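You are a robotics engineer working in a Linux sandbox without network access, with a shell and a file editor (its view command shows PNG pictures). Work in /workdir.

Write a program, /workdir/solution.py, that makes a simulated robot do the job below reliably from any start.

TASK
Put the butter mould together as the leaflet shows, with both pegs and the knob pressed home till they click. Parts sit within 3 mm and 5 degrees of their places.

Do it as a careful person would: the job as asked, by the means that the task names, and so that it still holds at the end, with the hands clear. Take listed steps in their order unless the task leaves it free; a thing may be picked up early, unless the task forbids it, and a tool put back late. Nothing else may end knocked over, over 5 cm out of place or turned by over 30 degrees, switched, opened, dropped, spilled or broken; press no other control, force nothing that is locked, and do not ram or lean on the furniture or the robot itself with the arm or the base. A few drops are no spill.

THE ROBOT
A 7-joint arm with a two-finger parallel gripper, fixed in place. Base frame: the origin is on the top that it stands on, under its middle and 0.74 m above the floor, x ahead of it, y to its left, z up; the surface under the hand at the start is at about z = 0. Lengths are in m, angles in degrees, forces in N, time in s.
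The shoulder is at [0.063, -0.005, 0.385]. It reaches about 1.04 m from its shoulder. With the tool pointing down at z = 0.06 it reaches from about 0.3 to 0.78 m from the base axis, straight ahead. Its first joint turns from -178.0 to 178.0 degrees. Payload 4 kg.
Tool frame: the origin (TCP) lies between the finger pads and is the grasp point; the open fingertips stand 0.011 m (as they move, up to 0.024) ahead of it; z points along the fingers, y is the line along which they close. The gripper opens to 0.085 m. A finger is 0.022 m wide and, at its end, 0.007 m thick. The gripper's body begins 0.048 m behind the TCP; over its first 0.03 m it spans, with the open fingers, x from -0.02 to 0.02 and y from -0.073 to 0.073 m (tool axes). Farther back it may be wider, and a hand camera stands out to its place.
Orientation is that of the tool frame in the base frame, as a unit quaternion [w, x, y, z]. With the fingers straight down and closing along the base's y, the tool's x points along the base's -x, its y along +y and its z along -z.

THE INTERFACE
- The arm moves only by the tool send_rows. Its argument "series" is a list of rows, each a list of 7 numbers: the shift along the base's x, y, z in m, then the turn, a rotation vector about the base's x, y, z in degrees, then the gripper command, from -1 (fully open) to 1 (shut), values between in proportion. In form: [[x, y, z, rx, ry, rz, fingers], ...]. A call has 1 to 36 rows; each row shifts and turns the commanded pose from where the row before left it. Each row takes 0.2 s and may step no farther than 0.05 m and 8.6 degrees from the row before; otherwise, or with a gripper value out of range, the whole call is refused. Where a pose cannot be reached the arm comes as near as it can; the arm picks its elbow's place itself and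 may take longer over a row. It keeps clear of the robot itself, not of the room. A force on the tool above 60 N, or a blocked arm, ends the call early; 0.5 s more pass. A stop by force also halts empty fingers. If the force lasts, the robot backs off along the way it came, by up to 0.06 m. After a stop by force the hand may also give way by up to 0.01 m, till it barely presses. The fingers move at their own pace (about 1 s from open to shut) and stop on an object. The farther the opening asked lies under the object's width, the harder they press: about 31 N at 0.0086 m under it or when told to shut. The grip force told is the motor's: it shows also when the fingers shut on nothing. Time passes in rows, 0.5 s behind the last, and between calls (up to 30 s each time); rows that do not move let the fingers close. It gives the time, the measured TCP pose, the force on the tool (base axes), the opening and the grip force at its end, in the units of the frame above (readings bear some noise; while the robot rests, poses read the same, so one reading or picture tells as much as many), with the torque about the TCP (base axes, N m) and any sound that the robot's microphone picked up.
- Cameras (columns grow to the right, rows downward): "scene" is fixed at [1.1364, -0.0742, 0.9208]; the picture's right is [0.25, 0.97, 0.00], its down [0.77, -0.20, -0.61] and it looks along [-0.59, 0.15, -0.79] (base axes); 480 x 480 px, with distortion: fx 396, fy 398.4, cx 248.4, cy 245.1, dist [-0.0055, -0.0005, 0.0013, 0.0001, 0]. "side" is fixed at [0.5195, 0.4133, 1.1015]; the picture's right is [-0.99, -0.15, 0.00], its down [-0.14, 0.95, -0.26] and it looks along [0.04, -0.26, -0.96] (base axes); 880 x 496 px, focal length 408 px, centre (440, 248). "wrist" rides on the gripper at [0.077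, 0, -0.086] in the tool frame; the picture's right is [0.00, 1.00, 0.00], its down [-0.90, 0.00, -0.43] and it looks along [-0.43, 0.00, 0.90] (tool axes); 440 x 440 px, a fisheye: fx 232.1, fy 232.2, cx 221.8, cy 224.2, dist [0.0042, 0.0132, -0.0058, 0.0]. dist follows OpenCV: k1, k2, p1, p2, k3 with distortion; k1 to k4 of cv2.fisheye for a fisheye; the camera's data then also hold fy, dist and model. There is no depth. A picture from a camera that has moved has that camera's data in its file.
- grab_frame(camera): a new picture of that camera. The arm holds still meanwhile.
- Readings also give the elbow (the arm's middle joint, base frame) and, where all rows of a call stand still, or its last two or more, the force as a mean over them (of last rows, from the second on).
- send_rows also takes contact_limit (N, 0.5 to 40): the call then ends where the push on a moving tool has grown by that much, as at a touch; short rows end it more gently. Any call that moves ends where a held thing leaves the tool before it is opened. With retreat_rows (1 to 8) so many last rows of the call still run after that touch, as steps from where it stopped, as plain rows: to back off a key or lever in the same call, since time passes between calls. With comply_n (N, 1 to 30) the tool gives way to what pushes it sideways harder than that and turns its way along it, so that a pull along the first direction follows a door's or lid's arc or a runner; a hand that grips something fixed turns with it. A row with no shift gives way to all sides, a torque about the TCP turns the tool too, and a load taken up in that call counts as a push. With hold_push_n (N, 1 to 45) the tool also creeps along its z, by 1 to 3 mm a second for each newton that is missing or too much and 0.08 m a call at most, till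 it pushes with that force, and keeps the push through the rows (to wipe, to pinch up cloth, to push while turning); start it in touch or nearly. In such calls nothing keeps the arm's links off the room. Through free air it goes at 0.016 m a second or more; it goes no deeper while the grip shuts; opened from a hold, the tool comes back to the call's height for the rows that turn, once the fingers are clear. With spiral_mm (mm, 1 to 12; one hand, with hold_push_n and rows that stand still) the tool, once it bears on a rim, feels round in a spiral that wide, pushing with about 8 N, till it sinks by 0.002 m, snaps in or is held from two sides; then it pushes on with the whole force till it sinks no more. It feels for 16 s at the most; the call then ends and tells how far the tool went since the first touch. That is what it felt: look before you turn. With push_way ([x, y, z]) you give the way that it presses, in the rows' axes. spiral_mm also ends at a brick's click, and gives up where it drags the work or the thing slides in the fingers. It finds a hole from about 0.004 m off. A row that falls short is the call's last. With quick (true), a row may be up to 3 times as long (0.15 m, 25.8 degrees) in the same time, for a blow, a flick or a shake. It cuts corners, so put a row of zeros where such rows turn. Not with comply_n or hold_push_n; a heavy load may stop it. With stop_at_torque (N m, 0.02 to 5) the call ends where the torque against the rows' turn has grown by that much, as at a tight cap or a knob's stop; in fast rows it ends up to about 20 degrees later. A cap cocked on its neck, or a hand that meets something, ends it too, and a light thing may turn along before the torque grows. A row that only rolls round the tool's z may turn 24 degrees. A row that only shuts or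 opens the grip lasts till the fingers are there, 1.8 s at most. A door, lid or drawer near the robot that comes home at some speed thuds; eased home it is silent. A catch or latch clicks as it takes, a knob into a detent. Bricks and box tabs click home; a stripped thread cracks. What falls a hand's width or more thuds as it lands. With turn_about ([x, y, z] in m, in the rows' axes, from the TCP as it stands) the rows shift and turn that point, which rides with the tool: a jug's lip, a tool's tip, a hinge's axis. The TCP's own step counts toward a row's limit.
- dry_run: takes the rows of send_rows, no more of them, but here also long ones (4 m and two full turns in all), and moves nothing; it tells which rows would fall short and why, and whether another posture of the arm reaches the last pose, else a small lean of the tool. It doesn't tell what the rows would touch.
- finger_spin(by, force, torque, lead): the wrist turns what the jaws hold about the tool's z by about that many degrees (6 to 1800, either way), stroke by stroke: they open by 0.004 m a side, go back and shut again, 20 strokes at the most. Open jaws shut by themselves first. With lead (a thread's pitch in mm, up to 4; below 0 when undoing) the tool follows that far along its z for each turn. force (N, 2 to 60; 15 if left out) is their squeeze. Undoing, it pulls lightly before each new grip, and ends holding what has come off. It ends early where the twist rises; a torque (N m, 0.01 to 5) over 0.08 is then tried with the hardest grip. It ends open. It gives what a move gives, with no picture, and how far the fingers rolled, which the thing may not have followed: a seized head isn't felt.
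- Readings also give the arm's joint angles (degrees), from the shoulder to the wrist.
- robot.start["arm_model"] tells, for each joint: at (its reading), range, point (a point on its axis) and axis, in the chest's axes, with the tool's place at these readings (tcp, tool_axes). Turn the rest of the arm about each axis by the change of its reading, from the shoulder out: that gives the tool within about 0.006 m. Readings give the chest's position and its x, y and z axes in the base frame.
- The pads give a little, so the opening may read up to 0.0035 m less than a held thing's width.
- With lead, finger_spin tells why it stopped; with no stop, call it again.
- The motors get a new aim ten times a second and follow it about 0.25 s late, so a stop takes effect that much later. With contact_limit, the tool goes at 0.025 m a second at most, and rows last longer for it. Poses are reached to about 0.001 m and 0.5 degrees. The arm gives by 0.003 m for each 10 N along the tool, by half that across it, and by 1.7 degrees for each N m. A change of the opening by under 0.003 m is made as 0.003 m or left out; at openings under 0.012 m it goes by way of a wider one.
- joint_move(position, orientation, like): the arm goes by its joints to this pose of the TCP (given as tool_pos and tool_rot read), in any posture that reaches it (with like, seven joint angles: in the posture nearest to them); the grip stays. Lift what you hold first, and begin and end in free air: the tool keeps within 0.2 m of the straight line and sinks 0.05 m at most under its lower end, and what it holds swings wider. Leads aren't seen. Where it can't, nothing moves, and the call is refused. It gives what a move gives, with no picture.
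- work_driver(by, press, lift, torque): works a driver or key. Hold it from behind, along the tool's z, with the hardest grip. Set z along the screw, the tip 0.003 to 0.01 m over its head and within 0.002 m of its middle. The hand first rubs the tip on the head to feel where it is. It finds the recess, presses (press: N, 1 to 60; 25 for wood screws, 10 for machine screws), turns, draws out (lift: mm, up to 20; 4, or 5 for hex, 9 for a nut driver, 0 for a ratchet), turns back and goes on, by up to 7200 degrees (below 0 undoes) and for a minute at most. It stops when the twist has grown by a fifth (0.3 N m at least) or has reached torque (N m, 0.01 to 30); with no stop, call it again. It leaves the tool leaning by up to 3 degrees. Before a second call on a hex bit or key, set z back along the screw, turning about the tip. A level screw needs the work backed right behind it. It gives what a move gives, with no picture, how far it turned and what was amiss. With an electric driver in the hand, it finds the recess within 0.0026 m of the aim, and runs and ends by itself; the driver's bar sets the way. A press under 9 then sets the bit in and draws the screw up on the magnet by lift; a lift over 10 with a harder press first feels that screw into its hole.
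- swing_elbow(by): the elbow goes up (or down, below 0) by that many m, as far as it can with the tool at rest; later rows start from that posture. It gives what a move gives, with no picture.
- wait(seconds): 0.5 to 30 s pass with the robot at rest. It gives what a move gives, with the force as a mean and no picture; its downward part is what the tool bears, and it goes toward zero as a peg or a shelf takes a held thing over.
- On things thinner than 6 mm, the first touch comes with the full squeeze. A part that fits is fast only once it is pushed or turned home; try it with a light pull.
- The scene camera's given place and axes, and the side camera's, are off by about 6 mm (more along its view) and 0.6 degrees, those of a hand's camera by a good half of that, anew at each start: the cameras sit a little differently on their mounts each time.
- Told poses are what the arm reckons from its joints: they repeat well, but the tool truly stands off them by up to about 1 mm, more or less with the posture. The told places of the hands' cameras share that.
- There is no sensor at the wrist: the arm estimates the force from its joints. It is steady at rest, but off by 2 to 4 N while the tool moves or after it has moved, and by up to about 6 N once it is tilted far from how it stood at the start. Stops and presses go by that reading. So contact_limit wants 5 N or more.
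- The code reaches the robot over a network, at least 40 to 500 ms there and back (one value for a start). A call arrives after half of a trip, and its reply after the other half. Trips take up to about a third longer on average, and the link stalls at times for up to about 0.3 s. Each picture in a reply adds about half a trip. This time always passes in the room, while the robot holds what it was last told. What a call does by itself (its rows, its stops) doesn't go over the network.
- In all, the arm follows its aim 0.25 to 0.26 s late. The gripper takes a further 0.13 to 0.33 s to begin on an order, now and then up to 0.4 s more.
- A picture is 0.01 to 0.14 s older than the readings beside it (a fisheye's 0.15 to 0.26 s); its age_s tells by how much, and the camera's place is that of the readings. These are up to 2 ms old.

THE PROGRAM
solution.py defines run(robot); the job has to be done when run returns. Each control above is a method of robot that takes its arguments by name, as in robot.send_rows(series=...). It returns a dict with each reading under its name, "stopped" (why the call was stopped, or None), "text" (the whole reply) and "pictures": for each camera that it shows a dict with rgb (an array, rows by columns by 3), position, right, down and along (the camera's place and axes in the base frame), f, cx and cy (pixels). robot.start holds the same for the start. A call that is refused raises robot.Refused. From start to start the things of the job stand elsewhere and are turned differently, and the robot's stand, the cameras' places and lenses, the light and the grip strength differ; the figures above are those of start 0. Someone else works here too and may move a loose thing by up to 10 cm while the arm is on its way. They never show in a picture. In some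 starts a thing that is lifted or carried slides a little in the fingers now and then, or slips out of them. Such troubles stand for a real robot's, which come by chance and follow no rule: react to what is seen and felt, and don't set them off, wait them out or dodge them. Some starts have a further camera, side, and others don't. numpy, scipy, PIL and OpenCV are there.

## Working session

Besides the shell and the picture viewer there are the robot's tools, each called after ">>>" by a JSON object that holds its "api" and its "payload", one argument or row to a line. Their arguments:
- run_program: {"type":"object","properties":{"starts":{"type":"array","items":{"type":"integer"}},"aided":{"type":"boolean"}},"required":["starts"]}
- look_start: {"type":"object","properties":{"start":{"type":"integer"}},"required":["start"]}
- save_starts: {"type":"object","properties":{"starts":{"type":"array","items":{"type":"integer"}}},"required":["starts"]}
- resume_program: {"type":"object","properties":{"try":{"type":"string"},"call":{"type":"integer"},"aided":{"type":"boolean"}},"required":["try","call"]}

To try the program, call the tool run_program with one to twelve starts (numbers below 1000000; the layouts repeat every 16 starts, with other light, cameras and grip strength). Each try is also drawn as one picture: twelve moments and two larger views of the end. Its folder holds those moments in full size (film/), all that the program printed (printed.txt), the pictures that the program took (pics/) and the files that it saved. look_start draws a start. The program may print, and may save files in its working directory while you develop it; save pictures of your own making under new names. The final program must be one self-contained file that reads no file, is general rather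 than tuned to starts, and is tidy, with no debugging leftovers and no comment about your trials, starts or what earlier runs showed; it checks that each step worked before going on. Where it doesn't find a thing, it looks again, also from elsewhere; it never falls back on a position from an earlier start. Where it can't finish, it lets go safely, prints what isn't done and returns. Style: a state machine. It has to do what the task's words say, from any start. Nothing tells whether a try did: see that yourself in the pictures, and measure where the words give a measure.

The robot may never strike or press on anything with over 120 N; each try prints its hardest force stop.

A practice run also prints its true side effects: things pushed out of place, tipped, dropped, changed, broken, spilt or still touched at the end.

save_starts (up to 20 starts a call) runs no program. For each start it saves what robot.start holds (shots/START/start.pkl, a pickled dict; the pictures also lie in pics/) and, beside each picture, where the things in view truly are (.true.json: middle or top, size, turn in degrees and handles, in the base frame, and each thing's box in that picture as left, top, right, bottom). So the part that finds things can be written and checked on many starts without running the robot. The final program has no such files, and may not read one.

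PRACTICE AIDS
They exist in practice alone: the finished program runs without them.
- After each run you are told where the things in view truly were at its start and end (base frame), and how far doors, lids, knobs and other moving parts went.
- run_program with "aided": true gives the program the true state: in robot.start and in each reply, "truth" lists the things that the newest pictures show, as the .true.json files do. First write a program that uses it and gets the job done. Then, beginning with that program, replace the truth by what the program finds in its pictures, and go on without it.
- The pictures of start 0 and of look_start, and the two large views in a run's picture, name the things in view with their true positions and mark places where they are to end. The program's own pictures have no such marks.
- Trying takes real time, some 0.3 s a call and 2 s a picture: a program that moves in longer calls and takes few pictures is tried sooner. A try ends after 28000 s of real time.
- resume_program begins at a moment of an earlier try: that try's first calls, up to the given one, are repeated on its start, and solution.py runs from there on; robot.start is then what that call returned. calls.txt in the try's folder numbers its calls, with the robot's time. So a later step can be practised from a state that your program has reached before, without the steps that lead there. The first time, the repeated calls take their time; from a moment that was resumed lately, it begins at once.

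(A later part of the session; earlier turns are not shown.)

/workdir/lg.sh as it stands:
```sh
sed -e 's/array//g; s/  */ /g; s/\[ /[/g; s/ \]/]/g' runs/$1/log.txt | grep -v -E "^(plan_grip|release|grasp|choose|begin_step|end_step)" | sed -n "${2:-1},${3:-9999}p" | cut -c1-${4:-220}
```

>>> {"api": "run_program", "payload": {
  "starts": [11,0,1,15],
  "aided": true
}}

```text
start 11: the program ran to its end; ended at 925 s after 496 calls; force stops 0; side effects: none; picture: runs/015_start11/film.png
truly, at the start (base frame, m): butter mould base middle [0.482, 0.149, 0.045], turned 140.0 degrees; long side middle [0.676, -0.094, 0.04], turned 140.0 degrees; short end middle [0.745, -0.012, 0.037], turned 140.0 degrees; long side middle [0.71, -0.053, 0.04], turned 140.0 degrees; short end middle [0.78, 0.03, 0.037], turned 140.0 degrees; carved block middle [0.349, 0.319, 0.018], turned 134.0 degrees; plunger middle [0.182, 0.483, 0.044], turned -134.0 degrees; yoke middle [0.243, 0.303, 0.022], turned 134.0 degrees; stop collar middle [0.348, 0.405, 0.014], turned 32.0 degrees; yoke peg middle [0.429, 0.358, 0.031], turned 134.0 degrees; yoke peg middle [0.51, 0.421, 0.009], turned 22.0 degrees; plunger knob middle [0.333, 0.468, 0.023], turned -125.0 degrees; leaflet middle [0.389, -0.256, 0.133], turned 139.0 degrees; slotted board middle [0.728, -0.032, 0.009], turned 140.0 degrees
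truly, at the end (base frame, m): butter mould base middle [0.482, 0.149, 0.045], turned 140.0 degrees; long side middle [0.503, 0.173, 0.058], turned 140.0 degrees; short end middle [0.526, 0.113, 0.061], turned 50.0 degrees; long side middle [0.462, 0.125, 0.058], turned 140.0 degrees; short end middle [0.44, 0.185, 0.061], turned 50.0 degrees; carved block middle [0.483, 0.149, 0.036], turned 140.0 degrees; plunger middle [0.483, 0.149, 0.09], turned 140.0 degrees; yoke middle [0.483, 0.149, 0.096], turned -40.0 degrees; stop collar middle [0.483, 0.149, 0.108], turned 110.0 degrees; yoke peg middle [0.555, 0.087, 0.097], turned -160.0 degrees; yoke peg middle [0.409, 0.211, 0.097], turned 16.0 degrees; plunger knob middle [0.483, 0.149, 0.137], turned -91.0 degrees; butter board middle [0.306, 0.364, 0.013], turned 134.0 degrees; slotted board middle [0.728, -0.032, 0.009], turned 140.0 degrees
The butter mould is put together.
| align align align align | | align align align | | | | | press | align align press | locate | press | t925

start 0: the program ran to its end; ended at 488 s after 209 calls; force stops 0; side effects: none; picture: runs/015_start0/film.png
truly, at the start (base frame, m): butter mould base middle [0.516, 0.092, 0.045], turned 135.0 degrees; long side middle [0.676, -0.13, 0.04], turned 134.0 degrees; short end middle [0.753, -0.055, 0.037], turned 134.0 degrees; long side middle [0.714, -0.093, 0.04], turned 134.0 degrees; short end middle [0.792, -0.017, 0.037], turned 134.0 degrees; carved block middle [0.407, 0.252, 0.018], turned -30.0 degrees; plunger middle [0.299, 0.366, 0.052], turned 135.0 degrees; yoke middle [0.281, 0.26, 0.022], turned 135.0 degrees; stop collar middle [0.471, 0.376, 0.011], turned -61.0 degrees; yoke peg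 middle [0.467, 0.318, 0.031], turned 135.0 degrees; yoke peg middle [0.422, 0.432, 0.009], turned -47.0 degrees; plunger knob middle [0.311, 0.436, 0.023], turned -40.0 degrees; leaflet middle [0.479, -0.338, 0.133], turned 143.0 degrees; slotted board middle [0.734, -0.074, 0.009], turned 134.0 degrees
truly, at the end (base frame, m): butter mould base middle [0.516, 0.092, 0.045], turned 135.0 degrees; long side middle [0.634, -0.137, 0.016], turned 136.0 degrees; short end middle [0.753, -0.055, 0.037], turned 134.0 degrees; long side middle [0.539, 0.115, 0.058], turned -45.0 degrees; short end middle [0.792, -0.017, 0.037], turned 134.0 degrees; carved block middle [0.516, 0.092, 0.036], turned -46.0 degrees; plunger middle [0.299, 0.366, 0.052], turned 135.0 degrees; yoke middle [0.281, 0.26, 0.022], turned 135.0 degrees; stop collar middle [0.471, 0.376, 0.011], turned -61.0 degrees; yoke peg middle [0.467, 0.318, 0.031], turned 135.0 degrees; yoke peg middle [0.422, 0.432, 0.009], turned -47.0 degrees; plunger knob middle [0.311, 0.436, 0.023], turned -40.0 degrees; slotted board middle [0.734, -0.074, 0.009], turned 134.0 degrees; leaflet middle [0.479, -0.338, 0.133], turned 143.0 degrees
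Not done: long side, short end, short end, plunger, yoke, peg, peg, collar, knob
| align | recover locate locate locate make_room locate make_room locate | make_room locate make_room locate make_room locate make_room locate make_room locate make_room locate make_room locate make_room locate make_room locate make_room give_up t488

start 1: the program ran to its end; ended at 1054 s after 500 calls; force stops 0; side effects: none; picture: runs/015_start1/film.png
truly, at the start (base frame, m): butter mould base middle [0.524, 0.105, 0.045], turned 138.0 degrees; long side middle [0.684, -0.12, 0.04], turned 135.0 degrees; short end middle [0.761, -0.044, 0.037], turned 135.0 degrees; long side middle [0.722, -0.082, 0.04], turned 135.0 degrees; short end middle [0.799, -0.006, 0.037], turned 135.0 degrees; carved block middle [0.41, 0.296, 0.018], turned 147.0 degrees; plunger middle [0.267, 0.439, 0.05], turned -37.0 degrees; yoke middle [0.281, 0.26, 0.022], turned 135.0 degrees; stop collar middle [0.354, 0.378, 0.014], turned -114.0 degrees; yoke peg middle [0.443, 0.458, 0.009], turned -146.0 degrees; yoke peg middle [0.485, 0.347, 0.017], turned -2.0 degrees; plunger knob middle [0.362, 0.495, 0.015], turned -65.0 degrees; butter board middle [0.343, 0.322, 0.013], turned 135.0 degrees
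truly, at the end (base frame, m): butter mould base middle [0.524, 0.105, 0.045], turned 138.0 degrees; long side middle [0.546, 0.129, 0.058], turned -42.0 degrees; short end middle [0.566, 0.068, 0.061], turned -132.0 degrees; long side middle [0.503, 0.081, 0.058], turned -42.0 degrees; short end middle [0.483, 0.143, 0.061], turned 48.0 degrees; carved block middle [0.524, 0.106, 0.036], turned -42.0 degrees; plunger middle [0.524, 0.105, 0.09], turned -42.0 degrees; yoke middle [0.525, 0.105, 0.096], turned -46.0 degrees; stop collar middle [0.354, 0.378, 0.014], turned -114.0 degrees; yoke peg middle [0.443, 0.458, 0.009], turned -146.0 degrees; yoke peg middle [0.486, 0.348, 0.017], turned 82.0 degrees; plunger knob middle [0.362, 0.495, 0.015], turned -65.0 degrees
Not done: yoke, peg, peg, collar, knob
| | | | align align | | | recover locate align recover locate search search search search search search search search search search give_up t1054

start 15: the program ran to its end; ended at 1382 s after 650 calls; force stops 0; side effects: none; picture: runs/015_start15/film.png
truly, at the start (base frame, m): butter mould base middle [0.42, 0.132, 0.045], turned -134.0 degrees; long side middle [0.599, -0.165, 0.04], turned 140.0 degrees; short end middle [0.668, -0.082, 0.037], turned 140.0 degrees; long side middle [0.634, -0.124, 0.04], turned 140.0 degrees; short end middle [0.703, -0.041, 0.037], turned 140.0 degrees; carved block middle [0.287, 0.238, 0.018], turned 133.0 degrees; plunger middle [0.156, 0.468, 0.044], turned 29.0 degrees; yoke middle [0.18, 0.223, 0.022], turned 133.0 degrees; stop collar middle [0.336, 0.356, 0.014], turned 41.0 degrees; yoke peg middle [0.218, 0.291, 0.017], turned 132.0 degrees; yoke peg middle [0.258, 0.332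, 0.017], turned 20.0 degrees; plunger knob middle [0.239, 0.479, 0.018], turned 41.0 degrees; butter board middle [0.244, 0.283, 0.013], turned 133.0 degrees
truly, at the end (base frame, m): butter mould base middle [0.42, 0.132, 0.045], turned -134.0 degrees; long side middle [0.443, 0.111, 0.058], turned -134.0 degrees; short end middle [0.381, 0.092, 0.061], turned 136.0 degrees; long side middle [0.397, 0.155, 0.058], turned -134.0 degrees; short end middle [0.459, 0.173, 0.061], turned -44.0 degrees; carved block middle [0.42, 0.133, 0.036], turned 46.0 degrees; plunger middle [0.42, 0.133, 0.09], turned -134.0 degrees; yoke middle [0.42, 0.132, 0.096], turned 46.0 degrees; stop collar middle [0.421, 0.133, 0.108], turned -19.0 degrees; yoke peg middle [0.353, 0.063, 0.097], turned -11.0 degrees; yoke peg middle [0.486, 0.202, 0.097], turned 92.0 degrees; plunger knob middle [0.098, 0.445, 0.017], turned -83.0 degrees; butter board middle [0.244, 0.283, 0.013], turned 133.0 degrees
Not done: knob
| align | | | | | locate locate | | lay_down locate lay_down locate align align align align press | lay_down locate lay_down locate align press | align locate | lay_down locate align lay_down locate align give_up t1382
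```

```bash
cd /workdir && sh lg.sh 015_start11 1 400 200 | grep -v -E "^(approach|lift|check)"
```

```text
survey t0.0 pic 0
 cpu 24.1
calibrate t26.6 pic 7
 mount [-0.33 4.23 5. -0.06 -0.12 -0.04] missing []
locate carved block t77.3 pic 11
 track carved block True [350. 319. 18.] by [-1. -1. 1.] TRUE-est [-0.7 -0.5 0.] tilt 0/0.0 yaw 134.0/134.0
 plan 2.3 direct True w51 open 61 tilt 0 tcp [-0. 0. 31.]
 send 1 {} t108 z38.9 off [-0. -0.1 -0.] F [-0.5 -1.4 0.] w50.7 
 part SLID [0.3 0.5 1.5 -0. -1.5 0.1] TRUE-est [-0.2 0.5 1.5] tilt 0/1.4 yaw 134.0/133.6
carry carved block t111.7 pic 15
 stance 0.1 tilt 1 early 0
align carved block t122.7 pic 15
 part [0.2 0.5 1.5 -0. -1.5 0.1] TRUE-est [1.1 0.2 1.5] tilt 1/0.2 yaw -40.0/-40.4
 part SLID [-0. -0.8 0.5 0.3 0.4 -0.] TRUE-est [-0.2 -0.6 0.6] tilt 2/2.2 yaw -40.0/-40.2
carry carved block t125.6 pic 17
 stance 0.2 tilt 1 early 0
align carved block t138.1 pic 17
 part SLID [-0.1 -0.4 -2.2 0.1 2.3 -0.1] TRUE-est [1. -0.5 -2.3] tilt 0/1.9 yaw 140.0/139.9
carry carved block t138.1 pic 18
 stance 4.9 tilt 2 early 0
align carved block t150.2 pic 18
 part SLID [-0.5 -0.6 1.6 0.3 -0.3 0.1] TRUE-est [0.9 -0.3 1.3] tilt 2/2.7 yaw -41.0/-40.8
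carry carved block t150.2 pic 19
 stance 0.1 tilt 0 early -0
align carved block t162.3 pic 19
 part [-0.4 -0.5 1.5 0.3 -0.3 0.] TRUE-est [-0.4 1. 1.2] tilt 0/0.3 yaw 140.0/139.8
 part SLID [-0.1 -0. -0.3 0.2 0.9 0.1] TRUE-est [0.3 0.1 -0.1] tilt 0/1.0 yaw 140.0/139.8
carry carved block t165.1 pic 21
 stance 0.5 tilt 1 early 0
align carved block t168.4 pic 21
 part [-0.2 -0. -0.3 0.2 0.8 0.1] TRUE-est [0.6 -0.3 -0.9] tilt 1/0.3 yaw 140.0/139.8
 part [-0.2 -0. -0.3 0.2 0.8 0.1] TRUE-est [0.8 -0.1 -0.5] tilt 1/0.2 yaw 140.0/139.7
 part [-0.2 -0. -0.3 0.2 0.8 0.1] TRUE-est [1.1 0.7 -0.8] tilt 1/0.3 yaw 140.0/139.8
insert carved block t174.8 pic 24
 lowered [0. 0.] to 0.0: 0.7
 at [0.5 0.7 0.7 0.1 -0.6 0.1]
 in_place True 0.6 mm 0.8 deg TRUE-est [0.3 0.1 -0.2] tilt 0/0.0 yaw 140.0/139.6
locate long side t183.1 pic 25
 track long side True [676. -94. 40.] by [-1. 0. 1.] TRUE-est [0. 0.3 -0.] tilt 0/0.0 yaw 140.0/140.0
 plan 0.2 direct True w12 open 22 tilt 0 tcp [-0. 0. 63.]
 send 1 {} t208 z71.4 off [-0.1 0.1 -0.1] F [-0.8 -1.2 -0.3] w12.0 
 part [-0. -0.1 0. -0. 0.1 -0.2] TRUE-est [0.1 -0.5 0.1] tilt 0/0.1 yaw 140.0/-39.7
carry long side t212.0 pic 29
 stance 0.0 tilt 0 early 0
align long side t216.9 pic 29
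 part [0. -0.1 0. -0. 0. -0.2] TRUE-est [-0.3 -0.2 0.5] tilt 0/0.1 yaw 139.0/-40.6
 part [0. -0.1 0. -0. -0. -0.2] TRUE-est [0.1 -0.1 0.9] tilt 0/0.1 yaw 139.0/-40.7
 part [0. -0.1 0. -0. -0. -0.2] TRUE-est [0.4 -0.1 0.5] tilt 0/0.1 yaw 140.0/-40.2
insert long side t222.4 pic 32
 lowered [0. 0.] to -3.0: -0.1
 at [0.3 0.1 -0.1 0. -0.1 0.2]
 in_place True 0.5 mm 0.2 deg TRUE-est [0.4 0.9 -0.1] tilt 0/0.0 yaw 140.0/139.6
locate long side t233.3 pic 33
 track long side True [710. -53. 40.] by [-0. 0. 0.] TRUE-est [-0.2 -0.1 -0.] tilt 0/0.0 yaw 140.0/140.0
 plan 0.2 direct True w12 open 22 tilt 0 tcp [-0. 0. 63.]
 send 1 {} t254 z71.8 off [-0.3 0.1 0.2] F [-0.6 -1.3 1.9] w12.0 
 part [0.1 -0.1 0. -0. 0. -0.2] TRUE-est [0.6 -0. -0.5] tilt 0/0.3 yaw 140.0/-39.7
carry long side t258.2 pic 37
 stance 0.0 tilt 0 early 0
align long side t269.4 pic 37
 part SLID [0.5 0.5 -0.9 -0. 0.9 0.3] TRUE-est [0.8 -0.4 -0.6] tilt 0/0.9 yaw -41.0/139.0
 mould True [1.1 0.54 -0.14 0.01]
carry long side t269.4 pic 38
 stance 0.0 tilt 1 early -0
align long side t281.4 pic 38
 part SLID [0.8 -0.2 2. -0.3 -0. -0.2] TRUE-est [0.2 -0. 1.9] tilt 1/1.2 yaw 140.0/-39.7
 mould True [-0.78 -0.49 -0.02 -0.05]
carry long side t281.4 pic 39
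 stance 0.0 tilt 0 early -0
align long side t284.1 pic 39
 part [0.8 -0.1 2. -0.3 0. -0.3] TRUE-est [0.4 0.3 2.] tilt 0/0.3 yaw 139.0/-40.6
 part SLID [1.1 -0.2 -0.7 -0.2 -0.1 0.] TRUE-est [-0.1 0.5 -0.6] tilt 0/0.2 yaw 139.0/-40.9
carry long side t286.5 pic 41
 stance 0.0 tilt 0 early 0
align long side t289.2 pic 41
 part [1.1 -0.2 -0.6 -0.2 -0.1 0.] TRUE-est [-0. 0.5 -0.3] tilt 1/0.3 yaw 140.0/-40.2
 part [1.1 -0.2 -0.6 -0.2 -0.1 0.] TRUE-est [-0.7 0.5 -1.2] tilt 0/0.3 yaw 140.0/-40.2
 part [1.2 -0.2 -0.6 -0.2 -0.1 0.] TRUE-est [-0.7 0.5 -0.7] tilt 0/0.2 yaw 140.0/-40.2
insert long side t294.6 pic 44
 send 17 {'contact_limit': 8} t300 z89.6 off [0.1 -0.3 3.6] F [-3. -2.6 4.6] w12.0 
 lowered [0. 0.] to -3.0: 0.6
 at [0.7 -0.4 0.6 -0.2 -0.4 -0.1]
 send 10 {} t304 z156.2 off [-0.3 0.1 -3.4] F [-1.1 0.9 -2.7] w21.9 
 in_place True 0.4 mm 0.0 deg TRUE-est [-0. 0.2 -0.] tilt 0/0.0 yaw 140.0/139.5
locate short end t305.8 pic 45
 track short end True [745. -11. 37.] by [-0. 0. -0.] TRUE-est [0.3 -0.6 0.] tilt 0/0.0 yaw 140.0/140.0
 plan 2.8 direct True w12 open 22 tilt 0 tcp [-0. 0. 59.]
 send 1 {} t328 z67.8 off [-0.4 0. 0.2] F [-1.6 -1.2 0.] w12.0 
 part [0. -0.1 -0. -0. -0. -0.3] TRUE-est [0.2 0.4 -0.2] tilt 0/0.1 yaw 140.0/140.1
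carry short end t331.6 pic 49
 stance 2.8 tilt 0 early 0
align short end t340.4 pic 49
 part [0.1 -0. -0. -0. -0. -0.] TRUE-est [0.3 -0.3 -0.5] tilt 0/0.1 yaw 49.0/49.1
 part [0. 0. -0. 0. -0. 0.] TRUE-est [-0.2 -0.6 -0.6] tilt 0/0.2 yaw 50.0/49.5
 part [0. 0. -0. 0. -0. 0.] TRUE-est [-0. 0.5 -0.4] tilt 0/0.4 yaw 50.0/49.5
insert short end t345.2 pic 52
 send 6 {'contact_limit': 8} t356 z92.0 off [0.5 -0.3 3.2] F [-1.3 0.8 0.6] w12.0 STOP row 6: touch 
 lowered [0. 0.] to -3.0: 0.2
 at [-0.1 -0.6 0.2 -0. 0.2 -0.1]
 in_place True 0.5 mm 0.2 deg TRUE-est [0.6 -0.5 -0.2] tilt 0/0.0 yaw 50.0/-130.5
locate short end t361.3 pic 53
 track short end True [780. 31. 37.] by [1. -0. 0.] TRUE-est [0.2 -0.5 -0.] tilt 0/0.0 yaw 140.0/140.0
 plan 3.5 direct True w12 open 22 tilt 7 tcp [2. 0. 63.]
 send 1 {} t392 z70.6 off [-0.1 -0.5 -0.3] F [-0.7 -0.4 0.3] w12.0 
 part [-0. 0.1 0. 0. -0. 0.1] TRUE-est [0.1 -0.2 1.4] tilt 0/0.2 yaw 140.0/139.8
carry short end t396.1 pic 57
 stance 2.6 tilt 7 early -0
align short end t405.2 pic 57
 part [0. 0. 0. 0. -0. 0.] TRUE-est [0.5 0.4 0.4] tilt 0/0.2 yaw 50.0/49.8
 mould True [0.05 -0.78 0.02 0.04]
 part [0.1 -0. -0. -0. -0. -0.] TRUE-est [0.5 0.1 0.6] tilt 0/0.3 yaw 49.0/49.3
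 part [0.1 0. -0. 0. -0. 0.] TRUE-est [-0.1 0.2 0.7] tilt 0/0.3 yaw 49.0/49.3
insert short end t410.4 pic 60
 lowered [0. 0.] to -0.0: -0.8
 at [-0.5 0.1 -0.8 -0.2 0.1 0.3]
 in_place True 0.6 mm 0.5 deg TRUE-est [0.1 -1. -0.2] tilt 0/0.0 yaw 50.0/-130.5
locate plunger t425.8 pic 61
 track plunger True [183. 483. 44.] by [-2. -0. -1.] TRUE-est [-0.5 0.2 0.5] tilt 0/0.0 yaw -134.0/45.9
 plan 1.7 direct True w16 open 26 tilt 0 tcp [0. 0. 79.]
 send 1 {} t448 z79.6 off [0.1 -0.2 0.2] F [0. 0.7 -0.5] w15.9 
 part [0. 0.1 0. -0.2 -0. -0.2] TRUE-est [-1.2 0.5 -0.3] tilt 0/0.1 yaw -134.0/45.9
carry plunger t451.2 pic 65
 stance 0.0 tilt 0 early 0
align plunger t457.3 pic 65
 part [0.1 0.1 -0. -0.1 0. -0.1] TRUE-est [1.1 0.5 -0.5] tilt 0/0.1 yaw 139.0/-40.9
 part [0.1 0. -0. -0.1 0. -0.1] TRUE-est [0.4 0.6 -0.2] tilt 0/0.1 yaw 140.0/-40.4
 part [0.1 0. 0. -0. 0. -0.1] TRUE-est [0.6 0.6 0.2] tilt 0/0.1 yaw 140.0/-40.4
insert plunger t462.6 pic 68
 lowered [0. 0.] to 0.0: 1.3
 at [0.5 -0.4 1.3 0.1 -0.1 0.2]
 in_place True 0.6 mm 0.7 deg TRUE-est [0.5 -0.3 0.7] tilt 0/0.0 yaw 140.0/139.6
locate yoke t477.8 pic 69
 track yoke True [243. 303. 22.] by [1. 0. 0.] TRUE-est [0.1 0.2 -0.] tilt 0/0.0 yaw 134.0/134.0
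 track collar False [348. 405. 14.] by [0. 0. 0.] TRUE-est [-0.4 -0.1 -0.] tilt 0/0.0 yaw 32.0/-49.1
 plan 4.0 direct True w50 open 60 tilt 0 tcp [0. 0. -11.]
 send 1 {} t500 z39.7 off [-0.2 -0.1 0.3] F [-0.6 0. -0.1] w50.1 
 part [-0.1 0.5 -0. -0.1 -0.1 0.2] TRUE-est [-0. 0. -0.9] tilt 0/180.0 yaw 134.0/134.2
carry yoke t503.7 pic 73
 stance 2.2 tilt 0 early 0
align yoke t514.0 pic 73
 part [-0.1 0.1 0. 0. -0.1 -0.2] TRUE-est [-0.3 0.6 -0.6] tilt 0/179.9 yaw -40.0/-40.0
 part [-0.1 -0.2 0. 0. -0.1 0.1] TRUE-est [0.5 0.4 -0.1] tilt 0/179.6 yaw -41.0/-40.7
 part [-0.1 -0.2 0. 0. -0.1 0.1] TRUE-est [-0. 0.3 -0.2] tilt 0/179.9 yaw -41.0/-40.7
insert yoke t519.2 pic 76
 lowered [0. 0.] to 0.0: 0.6
 at [-0.2 -0.1 -0.6 0.1 0. -0.1]
 in_place True 0.5 mm 0.2 deg TRUE-est [-0.1 -0.1 -0.] tilt 0/0.0 yaw -40.0/139.6
locate peg t533.9 pic 77
 track peg True [430. 358. 30.] by [-0. -0. 0.] TRUE-est [-0.5 -0.5 0.8] tilt 0/0.0 yaw 134.0/-0.0
 plan 1.8 direct True w18 open 28 tilt 0 tcp [-0. 0. 51.]
 send 1 {} t567 z59.0 off [0.3 0.1 -0.2] F [-0.7 -1.5 0.4] w18.0 
 part [0.1 0.1 0. 0. 0. 0.] TRUE-est [-1.7 0.6 1.2] tilt 1/0.2 yaw 134.0/0.1
carry peg t570.8 pic 81
 stance 1.1 tilt 0 early 8
align peg t587.3 pic 81
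 part [0.1 0. -0. 0. 0. 0.] TRUE-est [-0.2 -0.9 1.1] tilt 1/0.2 yaw -161.0/64.6
 hole [0.88 -0.4]
 part [0.1 -0. 0. 0. 0. 0.] TRUE-est [-0.1 -1.4 1.1] tilt 1/0.1 yaw -161.0/64.5
 hole [-0.25 0.56]
 part [0. -0. -0. 0. 0. 0.] TRUE-est [-0. -1. 1.4] tilt 1/0.3 yaw -161.0/64.5
insert peg t593.0 pic 84
 lowered [-0.25 0.56] to 19.8: 19.9
 lowered [0. 0.] to 8.0: 10.6
 at [-0.5 0.3 10.6 0.1 0.2 -0.1]
press peg t605.4 pic 84
 send 1 {} t609 z192.7 off [0. 0.1 -0.2] F [-1.7 -0.7 -1.6] w0.0 
 send 36 {'contact_limit': 20} t616 z142.9 off [0.2 0.8 29.7] F [-0.2 -0.1 0.] w0.0 STOP row 23: touch heard: snap
 send 4 {'hold_push_n': 30} t617 z142.6 off [0.7 -0.2 -0.3] F [-9.5 -2.7 31.1] w0.0 
 send 4 {'hold_push_n': 45} t618 z142.5 off [0.1 0. -0.1] F [-14.7 -3.8 46.3] w0.0 
 send 4 {'hold_push_n': 45} t620 z142.5 off [0.1 0. 0.] F [-14.6 -3.9 46.3] w0.0 
 send 8 {} t622 z168.0 off [-0.9 -0.5 -24.5] F [-1. -0.6 -0.3] w0.0 
press peg t624.0 pic 85
 send 1 {} t628 z193.3 off [-0.1 0.4 0.1] F [-0.5 0.4 -0.9] w0.0 
 send 36 {'contact_limit': 20} t635 z142.9 off [0.3 -0.3 30.] F [-1.9 -0.9 0.9] w0.0 STOP row 23: touch 
 send 4 {'hold_push_n': 30} t636 z142.6 off [0.4 0.1 -0.3] F [-10.6 -2.9 29.6] w0.0 
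 send 4 {'hold_push_n': 45} t637 z142.4 off [0.1 -0.1 -0.2] F [-16.6 -3.9 46.6] w0.0 
 send 4 {'hold_push_n': 45} t639 z142.4 off [0.1 0.1 0.] F [-15.9 -3.8 44.9] w0.0 
 send 8 {} t641 z168.1 off [-1.2 -0.5 -24.3] F [0.4 -0.8 -0.2] w0.0 
 in_place True 0.8 mm 0.2 deg TRUE-est [-0.4 0.6 0.5] tilt 0/0.0 yaw -160.0/139.6
locate peg t643.1 pic 86
 track peg True [511. 421. 10.] by [-1. 0. 1.] TRUE-est [-0.6 -0.5 -0.7] tilt 90/89.2 yaw 22.0/-67.6
 plan 12.9 direct True w18 open 28 tilt 44 tcp [19. 0. 44.]
 send 1 {} t674 z28.1 off [0. -0.3 -0.3] F [-1.7 0.6 -0.4] w17.7 
 part [0.1 0.1 0.1 -0.1 0. 0.1] TRUE-est [0. 0.2 -0.5] tilt 90/89.2 yaw 22.0/107.7
carry peg t677.8 pic 90
 stance 5.4 tilt 45 early 14
align peg t688.3 pic 90
 part SLID [2.8 0.2 2.8 -0.3 -2.2 0.1] TRUE-est [0.5 1.2 1.7] tilt 1/2.3 yaw 17.0/94.7
 mould True [0.66 -1.11 -0.23 0.07]
carry peg t688.3 pic 91
 stance 4.6 tilt 43 early 11
align peg t694.2 pic 91
 part [2.7 0.1 2.8 -0.2 -2.3 0.1] TRUE-est [0.7 -0.1 2.2] tilt 3/0.2 yaw -88.0/-10.2
 mould True [-1.31 0.57 -0.3 -0.02]
 hole [0.24 -0.07]
 part [2.7 0.1 2.8 -0.2 -2.3 0.1] TRUE-est [0.9 -0.1 2.] tilt 3/0.2 yaw -88.0/-10.2
 hole [0.08 -0.01]
 part SLID [-0.3 -0.3 1.8 0.1 2.5 0.1] TRUE-est [0.5 -0.7 0.1] tilt 3/4.7 yaw -88.0/-10.9
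carry peg t698.2 pic 94
 stance 5.6 tilt 47 early 11
align peg t704.6 pic 94
 part [-0.3 -0.3 1.8 0.1 2.5 0.1] TRUE-est [1.1 0.4 0.5] tilt 2/0.1 yaw 17.0/94.7
 mould True [1.18 -0.28 0.08 0.12]
 hole [0.17 0.07]
 part [-0.3 -0.3 1.7 0.1 2.5 0.1] TRUE-est [1.2 0.5 1.1] tilt 2/0.2 yaw 17.0/94.7
 hole [0.3 0.14]
 part [-0.3 -0.3 1.7 0.1 2.5 0.1] TRUE-est [0.8 0.2 0.9] tilt 2/0.3 yaw 17.0/94.5
insert peg t709.9 pic 97
 lowered [0.3 0.14] to 19.8: 19.4
 lowered [0. 0.] to 11.0: 11.8
 at [-0.2 0.7 11.7 0. -0.2 0.3]
press peg t721.5 pic 97
 send 1 {} t729 z192.8 off [-0.1 -0.4 -0.1] F [-1.9 -0.5 -0.8] w0.0 
 send 36 {'contact_limit': 20} t735 z143.3 off [0.5 -0.6 30.4] F [-1.2 0.2 -0.8] w0.0 STOP row 22: touch heard: snap
 send 4 {'hold_push_n': 30} t736 z142.8 off [0.3 0.4 -0.5] F [-6.7 -4. 31.5] w0.0 
 send 4 {'hold_push_n': 45} t738 z142.5 off [-0.1 -0.1 -0.3] F [-9.7 -5.9 44.8] w0.0 
 send 4 {'hold_push_n': 45} t739 z142.5 off [0. 0. 0.] F [-9.7 -5.9 44.8] w0.0 
 send 8 {} t741 z171.1 off [-1.1 0.3 -21.4] F [-0.7 -0.1 -0.4] w0.0 
press peg t743.4 pic 98
 send 1 {} t748 z192.2 off [0.1 0.2 -0.4] F [-1.9 -1.2 -1.7] w0.0 
 send 36 {'contact_limit': 20} t754 z142.8 off [0.4 0.4 29.8] F [-1.2 1.1 0.7] w0.0 STOP row 23: touch 
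 send 4 {'hold_push_n': 30} t755 z142.5 off [0.4 -0.1 -0.3] F [-7.2 -1.5 29.8] w0.0 
 send 4 {'hold_push_n': 45} t757 z142.4 off [0. 0. -0.1] F [-10.8 -3.6 45.6] w0.0 
 send 4 {'hold_push_n': 45} t758 z142.4 off [0. 0. 0.] F [-10.8 -3.6 45.7] w0.0 
 send 8 {} t760 z172.2 off [-0.7 -0.3 -20.2] F [-1.1 0. -0.6] w0.0 
 in_place True 0.5 mm 0.2 deg TRUE-est [0.2 -0.5 0.5] tilt 0/0.0 yaw 16.0/139.6
locate collar t762.3 pic 99
 track collar True [349. 405. 14.] by [0. -0. -0.] TRUE-est [-0.5 0. 0.] tilt 0/0.0 yaw 32.0/-0.0
 plan 4.6 direct True w32 open 42 tilt 0 tcp [0. 0. -16.]
 cpu 6.7
 send 1 {} t792 z35.2 off [-0. 0.1 -0.1] F [-1.3 0. -1.1] w31.2 
 part [-0.2 -0.1 -0.1 0. -0.1 0.] TRUE-est [-0.4 -0.3 0.3] tilt 0/179.9 yaw 31.0/-15.2
carry collar t795.9 pic 103
 stance 0.3 tilt 0 early -0
align collar t805.4 pic 103
 part [-0.1 -0. -0.1 0. -0.1 -0.] TRUE-est [-0.1 0.6 0.2] tilt 0/179.9 yaw 111.0/64.8
 part [-0.1 0. -0.1 -0. -0.1 0.] TRUE-est [0.2 0.3 0.5] tilt 0/179.9 yaw 111.0/64.8
 part [-0.1 0. -0.1 -0. -0.1 0.] TRUE-est [0.3 0.3 0.] tilt 0/179.7 yaw 111.0/64.3
insert collar t811.2 pic 106
 lowered [0. 0.] to -0.0: 0.2
 at [0.2 -0.1 -0.2 -0.1 -0.1 -0.1]
locate collar t823.1 pic 107
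 track collar True [483. 149. 106.] by [1. -0. -1.] TRUE-est [-0.1 0.6 1.5] tilt 0/1.9 yaw 110.0/0.0
 in_place True 1.7 mm 1.9 deg TRUE-est [0.7 0.8 0.1] tilt 0/0.0 yaw 110.0/139.6
locate knob t828.2 pic 109
 track knob True [333. 468. 23.] by [-0. -1. 0.] TRUE-est [-0.2 0.1 0.5] tilt 0/0.0 yaw -125.0/-0.0
 plan 0.2 direct True w36 open 46 tilt 0 tcp [-0. 0. 30.]
 send 1 {} t854 z38.3 off [0.1 0.1 0.1] F [-0.6 -1.6 -0.7] w35.1 
 part SLID [3.5 -0.2 -3.4 0. -2.6 -0.] TRUE-est [-3.2 0.3 -3.4] tilt 0/2.7 yaw -125.0/0.0
carry knob t857.7 pic 113
 stance 0.0 tilt 3 early -0
align knob t865.3 pic 113
 part [3.6 -0.2 -3.4 0. -2.6 -0.] TRUE-est [-1.7 -1.1 -3.2] tilt 3/0.1 yaw -90.0/34.8
 part [3.6 -0.2 -3.4 0. -2.5 -0.] TRUE-est [-2.3 -1.6 -3.9] tilt 3/0.1 yaw -90.0/34.8
 part [3.6 -0.2 -3.4 0. -2.6 -0.] TRUE-est [-2.2 -1.6 -3.5] tilt 3/0.1 yaw -91.0/34.2
insert knob t871.6 pic 116
 send 11 {'contact_limit': 8} t874 z163.0 off [0.3 -0.1 14.2] F [-0.1 1. -0.2] w35.1 STOP row 5: touch 
 lowered [0. 0.] to -0.0: 14.2
 send 12 {'contact_limit': 8} t879 z153.7 off [0.8 1. 4.9] F [-1.4 0. 1.6] w35.1 STOP row 12: touch 
 lowered [1.3 0.] to -0.0: 4.9
 at [2.4 -0.4 4.9 0. -0.2 -0.2]
press knob t884.2 pic 116
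 send 1 {} t888 z224.6 off [-0.3 -0.1 -0.5] F [-0.6 -0.4 0.1] w0.0 
 send 36 {'contact_limit': 20} t894 z174.9 off [0.9 0.3 29.6] F [-1.9 -1.9 0.7] w0.0 STOP row 23: touch heard: snap
 send 4 {'hold_push_n': 30} t896 z174.4 off [0.5 0.1 -0.5] F [-8.7 -3.5 31.2] w0.0 
 send 4 {'hold_push_n': 45} t897 z174.3 off [0. 0.3 -0.1] F [-12.6 -5.1 45.4] w0.0 
 send 4 {'hold_push_n': 45} t898 z174.3 off [0. -0.1 0.] F [-12.5 -5. 45.3] w0.0 
 send 8 {} t901 z201.7 off [-1.1 -1.1 -22.6] F [-2. 0.3 -1.6] w0.0 
press knob t902.8 pic 117
 send 1 {} t907 z224.7 off [0.1 0.2 -0.2] F [-0.9 0.1 -0.5] w0.0 
 send 36 {'contact_limit': 20} t914 z174.9 off [0.4 0.3 29.8] F [-1.3 0. 2.1] w0.0 STOP row 23: touch 
 send 4 {'hold_push_n': 30} t915 z174.4 off [0.2 0.3 -0.5] F [-7.8 -2.9 31.1] w0.0 
 send 4 {'hold_push_n': 45} t916 z174.3 off [0.1 0.1 -0.1] F [-11.7 -4.3 45.3] w0.0 
 send 4 {'hold_push_n': 45} t918 z174.3 off [0. 0. 0.] F [-11.7 -4.4 45.3] w0.0 
 send 8 {} t920 z202.8 off [-0.9 -0.3 -21.5] F [-0.8 -0.1 -1.5] w0.0 
 in_place True 0.4 mm 0.0 deg TRUE-est [0.5 -0.2 0.6] tilt 0/0.0 yaw -91.0/139.6
finish knob t921.8 pic 118
```

View /workdir/runs/015_start11/film.png

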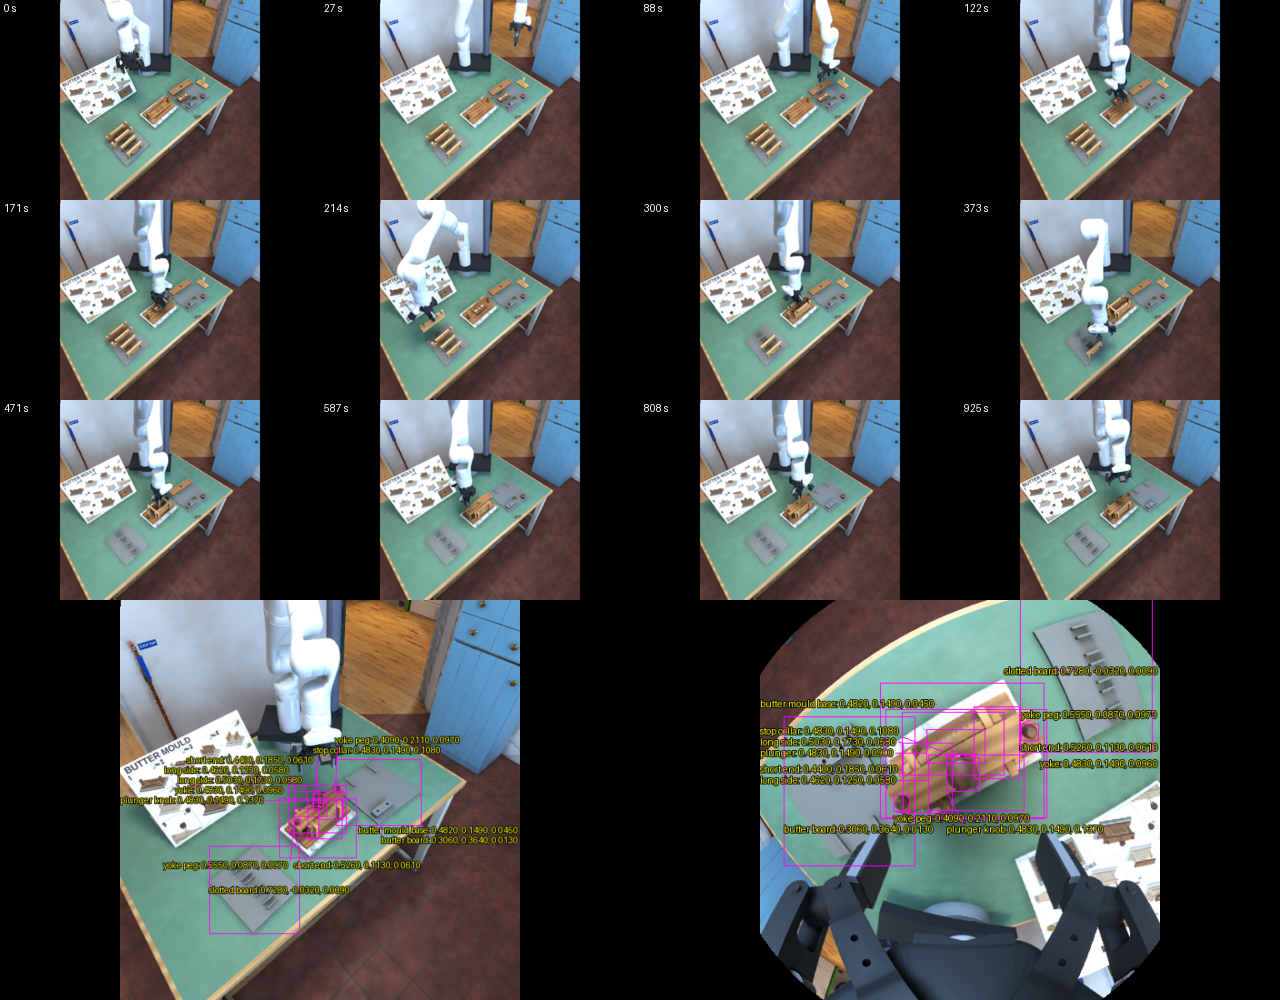

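```bash
cd /workdir && sh lg.sh 015_start0 1 75 200 | grep -v -E "^(approach|check)"; echo ======; sh lg.sh 015_start1 1 400 200 | grep -v -E "^(approach|check)" | awk '/^locate plunger/{f=1} f' | head -70;  sh lg.sh 015_start1 | grep SLID
```

```text
survey t0.0 pic 0
 cpu 23.4
calibrate t31.8 pic 7
 mount [-4.42 2.72 -3.32 -0.19 0.15 0.1] missing []
locate carved block t84.3 pic 11
 track carved block True [407. 252. 18.] by [-1. -1. 1.] TRUE-est [0.3 -0.2 0.] tilt 0/0.0 yaw -30.0/150.3
 plan 2.3 direct True w51 open 61 tilt 0 tcp [-0. 0. 31.]
 send 1 {} t113 z38.8 off [0. -0. 0.] F [-0.7 -0.7 1.8] w50.8 
lift carved block t113.3 pic 14
 part SLID [-0.2 0.5 1.5 -0. -1.1 0.2] TRUE-est [-0.5 -0.8 1.7] tilt 0/1.1 yaw -30.0/149.5
carry carved block t117.6 pic 15
 stance 0.1 tilt 1 early -0
align carved block t130.5 pic 15
 part SLID [-1.4 0. 3.9 0.2 -0.2 -0.] TRUE-est [0.7 -1.2 1.1] tilt 1/1.1 yaw 136.0/-44.4
carry carved block t130.5 pic 16
 stance 0.0 tilt 0 early -0
align carved block t143.5 pic 16
 part [-1.3 0.1 3.9 0.1 -0.2 -0.2] TRUE-est [-0.1 0.4 0.3] tilt 0/0.1 yaw -45.0/135.2
 part [-1.3 0.1 3.9 0.1 -0.1 -0.1] TRUE-est [-0. 0.3 1.] tilt 0/0.1 yaw -45.0/135.2
 part [-1.3 0.1 3.9 0.1 -0.1 -0.1] TRUE-est [-0.2 0.2 0.4] tilt 0/0.1 yaw -45.0/135.1
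insert carved block t151.4 pic 19
 send 8 {'contact_limit': 8} t155 z64.6 off [-0.1 -0.3 3.5] F [-0.9 0.2 -0.9] w50.8 STOP row 8: touch 
 lowered [0. 0.] to -0.0: 3.5
 send 4 {'hold_push_n': 10, 'spiral_mm': 3} t172 z59.4 off [0. -0.5 -5.2] F [-4.8 -1.7 8.9] w51.2 the tool went since the first touch: [-0.0002, -0.0004, -0.0009]
 at [-0.9 0.4 -1.6 -0.3 0.6 -1.2]
 send 10 {} t177 z126.2 off [1.1 0.3 -3.2] F [-1.3 0.3 0.3] w61.2 
 in_place True 0.4 mm 1.0 deg TRUE-est [-0.4 -0.8 -0.1] tilt 0/0.0 yaw -46.0/135.2
locate long side t178.2 pic 20
 track long side True [675. -130. 40.] by [-1. -0. 1.] TRUE-est [0.6 -0.4 -0.] tilt 0/0.0 yaw 134.0/134.7
 plan 0.2 direct True w12 open 22 tilt 0 tcp [-0. 0. 63.]
 send 1 {} t206 z72.0 off [-0.2 0.1 0.4] F [-1.5 1.1 -1.3] w12.0 
lift long side t206.1 pic 23
 part [0.2 0. 0. 0. 0. -0.1] TRUE-est [-0.3 -0.2 -0.2] tilt 0/0.0 yaw 134.0/-45.4
carry long side t210.4 pic 24
 swing False [14. 38. 0. 94. 0. 48. 122.] [-10.7 53.6 0.3 61.1 -0.2 65.4 -26.6] the held thing left the tool; the commanded pose is now the measured one w0.0
 stance 0.0 tilt 0 early -0
recover long side t214.4 pic 24
 send 1 {} t215 z193.7 off [0.1 -0.5 0.2] F [-1.3 0.5 0.6] w0.0 
locate long side t219.5 pic 24
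 track long side True [634. -137. 14.] by [-39. -21. -1.] TRUE-est [0.9 0. 2.1] tilt 111/90.0 yaw 136.0/-44.0
 cpu 10.0
locate long side t228.8 pic 26
 track long side True [634. -136. 16.] by [0. 1. 2.] TRUE-est [0.6 -1.2 0.4] tilt 111/93.2 yaw 136.0/-43.9
 plan 35.1 direct False w64 open 74 tilt 39 tcp [25. 13. 32.]
 send 17 {'contact_limit': 8} t268 z32.4 off [1.1 1. 3.3] F [-3.8 2.2 7.5] w75.2 
 send 10 {} t270 z79.5 off [-0.7 -1.9 -3.7] F [-1.1 -1.5 1.] w74.4 
locate long side t271.8 pic 29
 track long side True [635. -135. 14.] by [1. 0. -2.] TRUE-est [-1.2 -1.5 2.5] tilt 111/98.1 yaw 136.0/-44.4
make_room long side t282.5 pic 31
locate long side t282.5 pic 31
 track long side True [635. -135. 14.] by [-0. 0. 0.] TRUE-est [-0.9 -2. 2.2] tilt 111/100.2 yaw 136.0/-44.1
make_room long side t299.2 pic 33
locate long side t299.2 pic 33
 track long side True [714. -92. 40.] by [-0. -1. 0.] TRUE-est [-0. -1.3 -0.] tilt 0/0.0 yaw 134.0/134.7
 plan 0.2 direct True w12 open 22 tilt 0 tcp [-0. 0. 63.]
 send 1 {} t332 z72.2 off [-0.1 -0.1 0.5] F [-0.7 -0.2 1.1] w12.0 
lift long side t332.1 pic 36
 part [-0. -0.1 0. -0. 0. -0.2] TRUE-est [0.6 -0.2 -1.2] tilt 1/0.0 yaw 135.0/-45.1
carry long side t336.1 pic 37
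 stance 0.0 tilt 0 early -0
align long side t348.2 pic 37
 part [0. -0.1 0. -0. 0. -0.2] TRUE-est [0.4 0.4 -1.2] tilt 1/0.2 yaw -45.0/135.0
 part [0. -0. 0. -0. 0. -0.1] TRUE-est [0.5 -0.6 -0.6] tilt 1/0.1 yaw -45.0/135.0
 part [0. 0. 0. 0. 0. 0.] TRUE-est [0.4 -0.7 -0.6] tilt 1/0.1 yaw -45.0/135.2
insert long side t355.1 pic 40
 lowered [0. 0.] to -0.0: 1.1
 at [0.1 0.1 1.1 0.1 -0.3 0.]
 in_place True 0.6 mm 0.4 deg TRUE-est [0.1 -0.4 -0.1] tilt 0/0.0 yaw -45.0/135.2
locate long side t366.1 pic 41
======
locate plunger t457.2 pic 53
 track plunger True [267. 438. 50.] by [1. 0. -2.] TRUE-est [-0.4 0.8 -0.4] tilt 8/5.9 yaw -37.0/142.8
 plan 1.7 direct True w16 open 26 tilt 2 tcp [2. 0. 79.]
 send 1 {} t486 z86.8 off [-0.1 -0.1 0.3] F [-0.6 0.6 -0.6] w16.0 
lift plunger t486.3 pic 56
 part [-0.1 -0. 0. 0.1 -0.1 0.] TRUE-est [0.5 -0.1 -0.7] tilt 8/5.9 yaw -37.0/-36.8
carry plunger t491.0 pic 57
 stance 0.1 tilt 7 early 0
align plunger t498.4 pic 57
 part [-0.1 -0.1 0. 0.1 -0.1 -0.] TRUE-est [0. -0.1 -1.] tilt 2/0.1 yaw -42.0/-41.9
 part [-0.1 -0.1 0. 0.1 -0. -0.1] TRUE-est [0.4 -0.5 -1.4] tilt 2/0.1 yaw -43.0/-42.4
 part [-0.1 -0.1 0. 0.1 -0. -0.] TRUE-est [-0.2 -0.4 -0.9] tilt 2/0.1 yaw -43.0/-42.4
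insert plunger t505.5 pic 60
 lowered [0. 0.] to 0.0: 2.0
 at [0.6 0.3 2. 0.1 0.1 0.1]
 in_place True 0.9 mm 0.5 deg TRUE-est [-0.1 -0.2 0.7] tilt 0/0.0 yaw -42.0/137.9
locate yoke t522.9 pic 61
 track yoke True [280. 260. 22.] by [1. -0. 0.] TRUE-est [0.7 0.4 -0.] tilt 0/0.0 yaw 135.0/134.8
 plan 4.0 direct True w50 open 60 tilt 0 tcp [0. 0. -11.]
 send 1 {} t551 z39.6 off [0.3 -0. 0.4] F [0.1 0.1 -1.5] w50.0 
lift yoke t551.0 pic 64
 send 8 {} t553 z63.4 off [-0.4 -0.4 0.2] F [0.7 -0.6 -0.9] w37.2 STOP row 7: the held thing left the tool 
recover yoke t553.0 pic 64
 send 1 {} t554 z63.3 off [0. 0. -0.1] F [0.9 -0.6 -0.6] w0.0 
locate yoke t558.4 pic 64
 track yoke True [280. 259. 22.] by [-0. 0. 7.] TRUE-est [0. -0.1 -0.] tilt 0/180.0 yaw 135.0/134.4
 plan 4.0 direct True w50 open 60 tilt 0 tcp [0. 0. -11.]
 send 1 {} t583 z39.9 off [-0.1 0.1 0.5] F [-0.7 2.1 0.] w50.0 
lift yoke t583.1 pic 67
 part [0.2 0. 0.1 -0. -0.1 0.1] TRUE-est [0.2 0.1 -0.5] tilt 0/179.9 yaw 134.0/134.2
carry yoke t587.7 pic 68
 stance 1.9 tilt 0 early -0
align yoke t599.6 pic 68
 part SLID [0.2 -0.2 6. 0. -0.2 0.2] TRUE-est [0.3 -0.6 -0.4] tilt 0/179.8 yaw -42.0/-42.1
carry yoke t599.6 pic 69
 stance 0.0 tilt 0 early -0
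align yoke t603.1 pic 69
 part [0.1 -0.2 6. 0. -0.2 0.2] TRUE-est [-0.4 -0.4 -1.] tilt 0/179.7 yaw -42.0/-42.1
 send 4 {} t606 z187.1 off [-0.3 -0.2 -0.] F [-0.1 -0.4 -0.8] w39.7 STOP row 4: the held thing left the tool 
recover yoke t605.8 pic 70
 send 1 {} t607 z187.2 off [0.1 0.1 0.1] F [0. -0.2 -0.9] w0.0 
locate yoke t611.0 pic 70
 track yoke False [524. 105. 15.] by [0. 0. 0.] TRUE-est [0.9 -0.3 81.] tilt 0/179.7 yaw -46.0/-42.1
search yoke t616.3 pic 72
 cpu 11.7
search yoke t653.0 pic 79
 cpu 10.4
search yoke t697.7 pic 86
 cpu 12.9
search yoke t742.2 pic 93
 cpu 10.2
search yoke t786.8 pic 100
 cpu 7.7
search yoke t831.5 pic 107
 cpu 10.0
search yoke t871.3 pic 114
 cpu 10.2
search yoke t913.0 pic 121
 cpu 11.5
search yoke t956.2 pic 128
 cpu 11.3
search yoke t999.9 pic 135
 cpu 10.4
give_up yoke t1041.0 pic 142
 part SLID [-0.6 -0.2 2. -0.1 2.8 -0.4] TRUE-est [-1. -2. 1.3] tilt 0/2.7 yaw -132.0/-131.7
 part SLID [-0.2 0.1 -0.8 0.1 -0.3 0.1] TRUE-est [1. 0.4 -1.] tilt 3/2.9 yaw 48.0/47.6
 part SLID [0.6 -0.2 2.1 -0.2 -1.5 0.] TRUE-est [-0.9 0.4 1.5] tilt 0/1.5 yaw 134.0/134.2
 part SLID [0.2 -0.2 6. 0. -0.2 0.2] TRUE-est [0.3 -0.6 -0.4] tilt 0/179.8 yaw -42.0/-42.1
```

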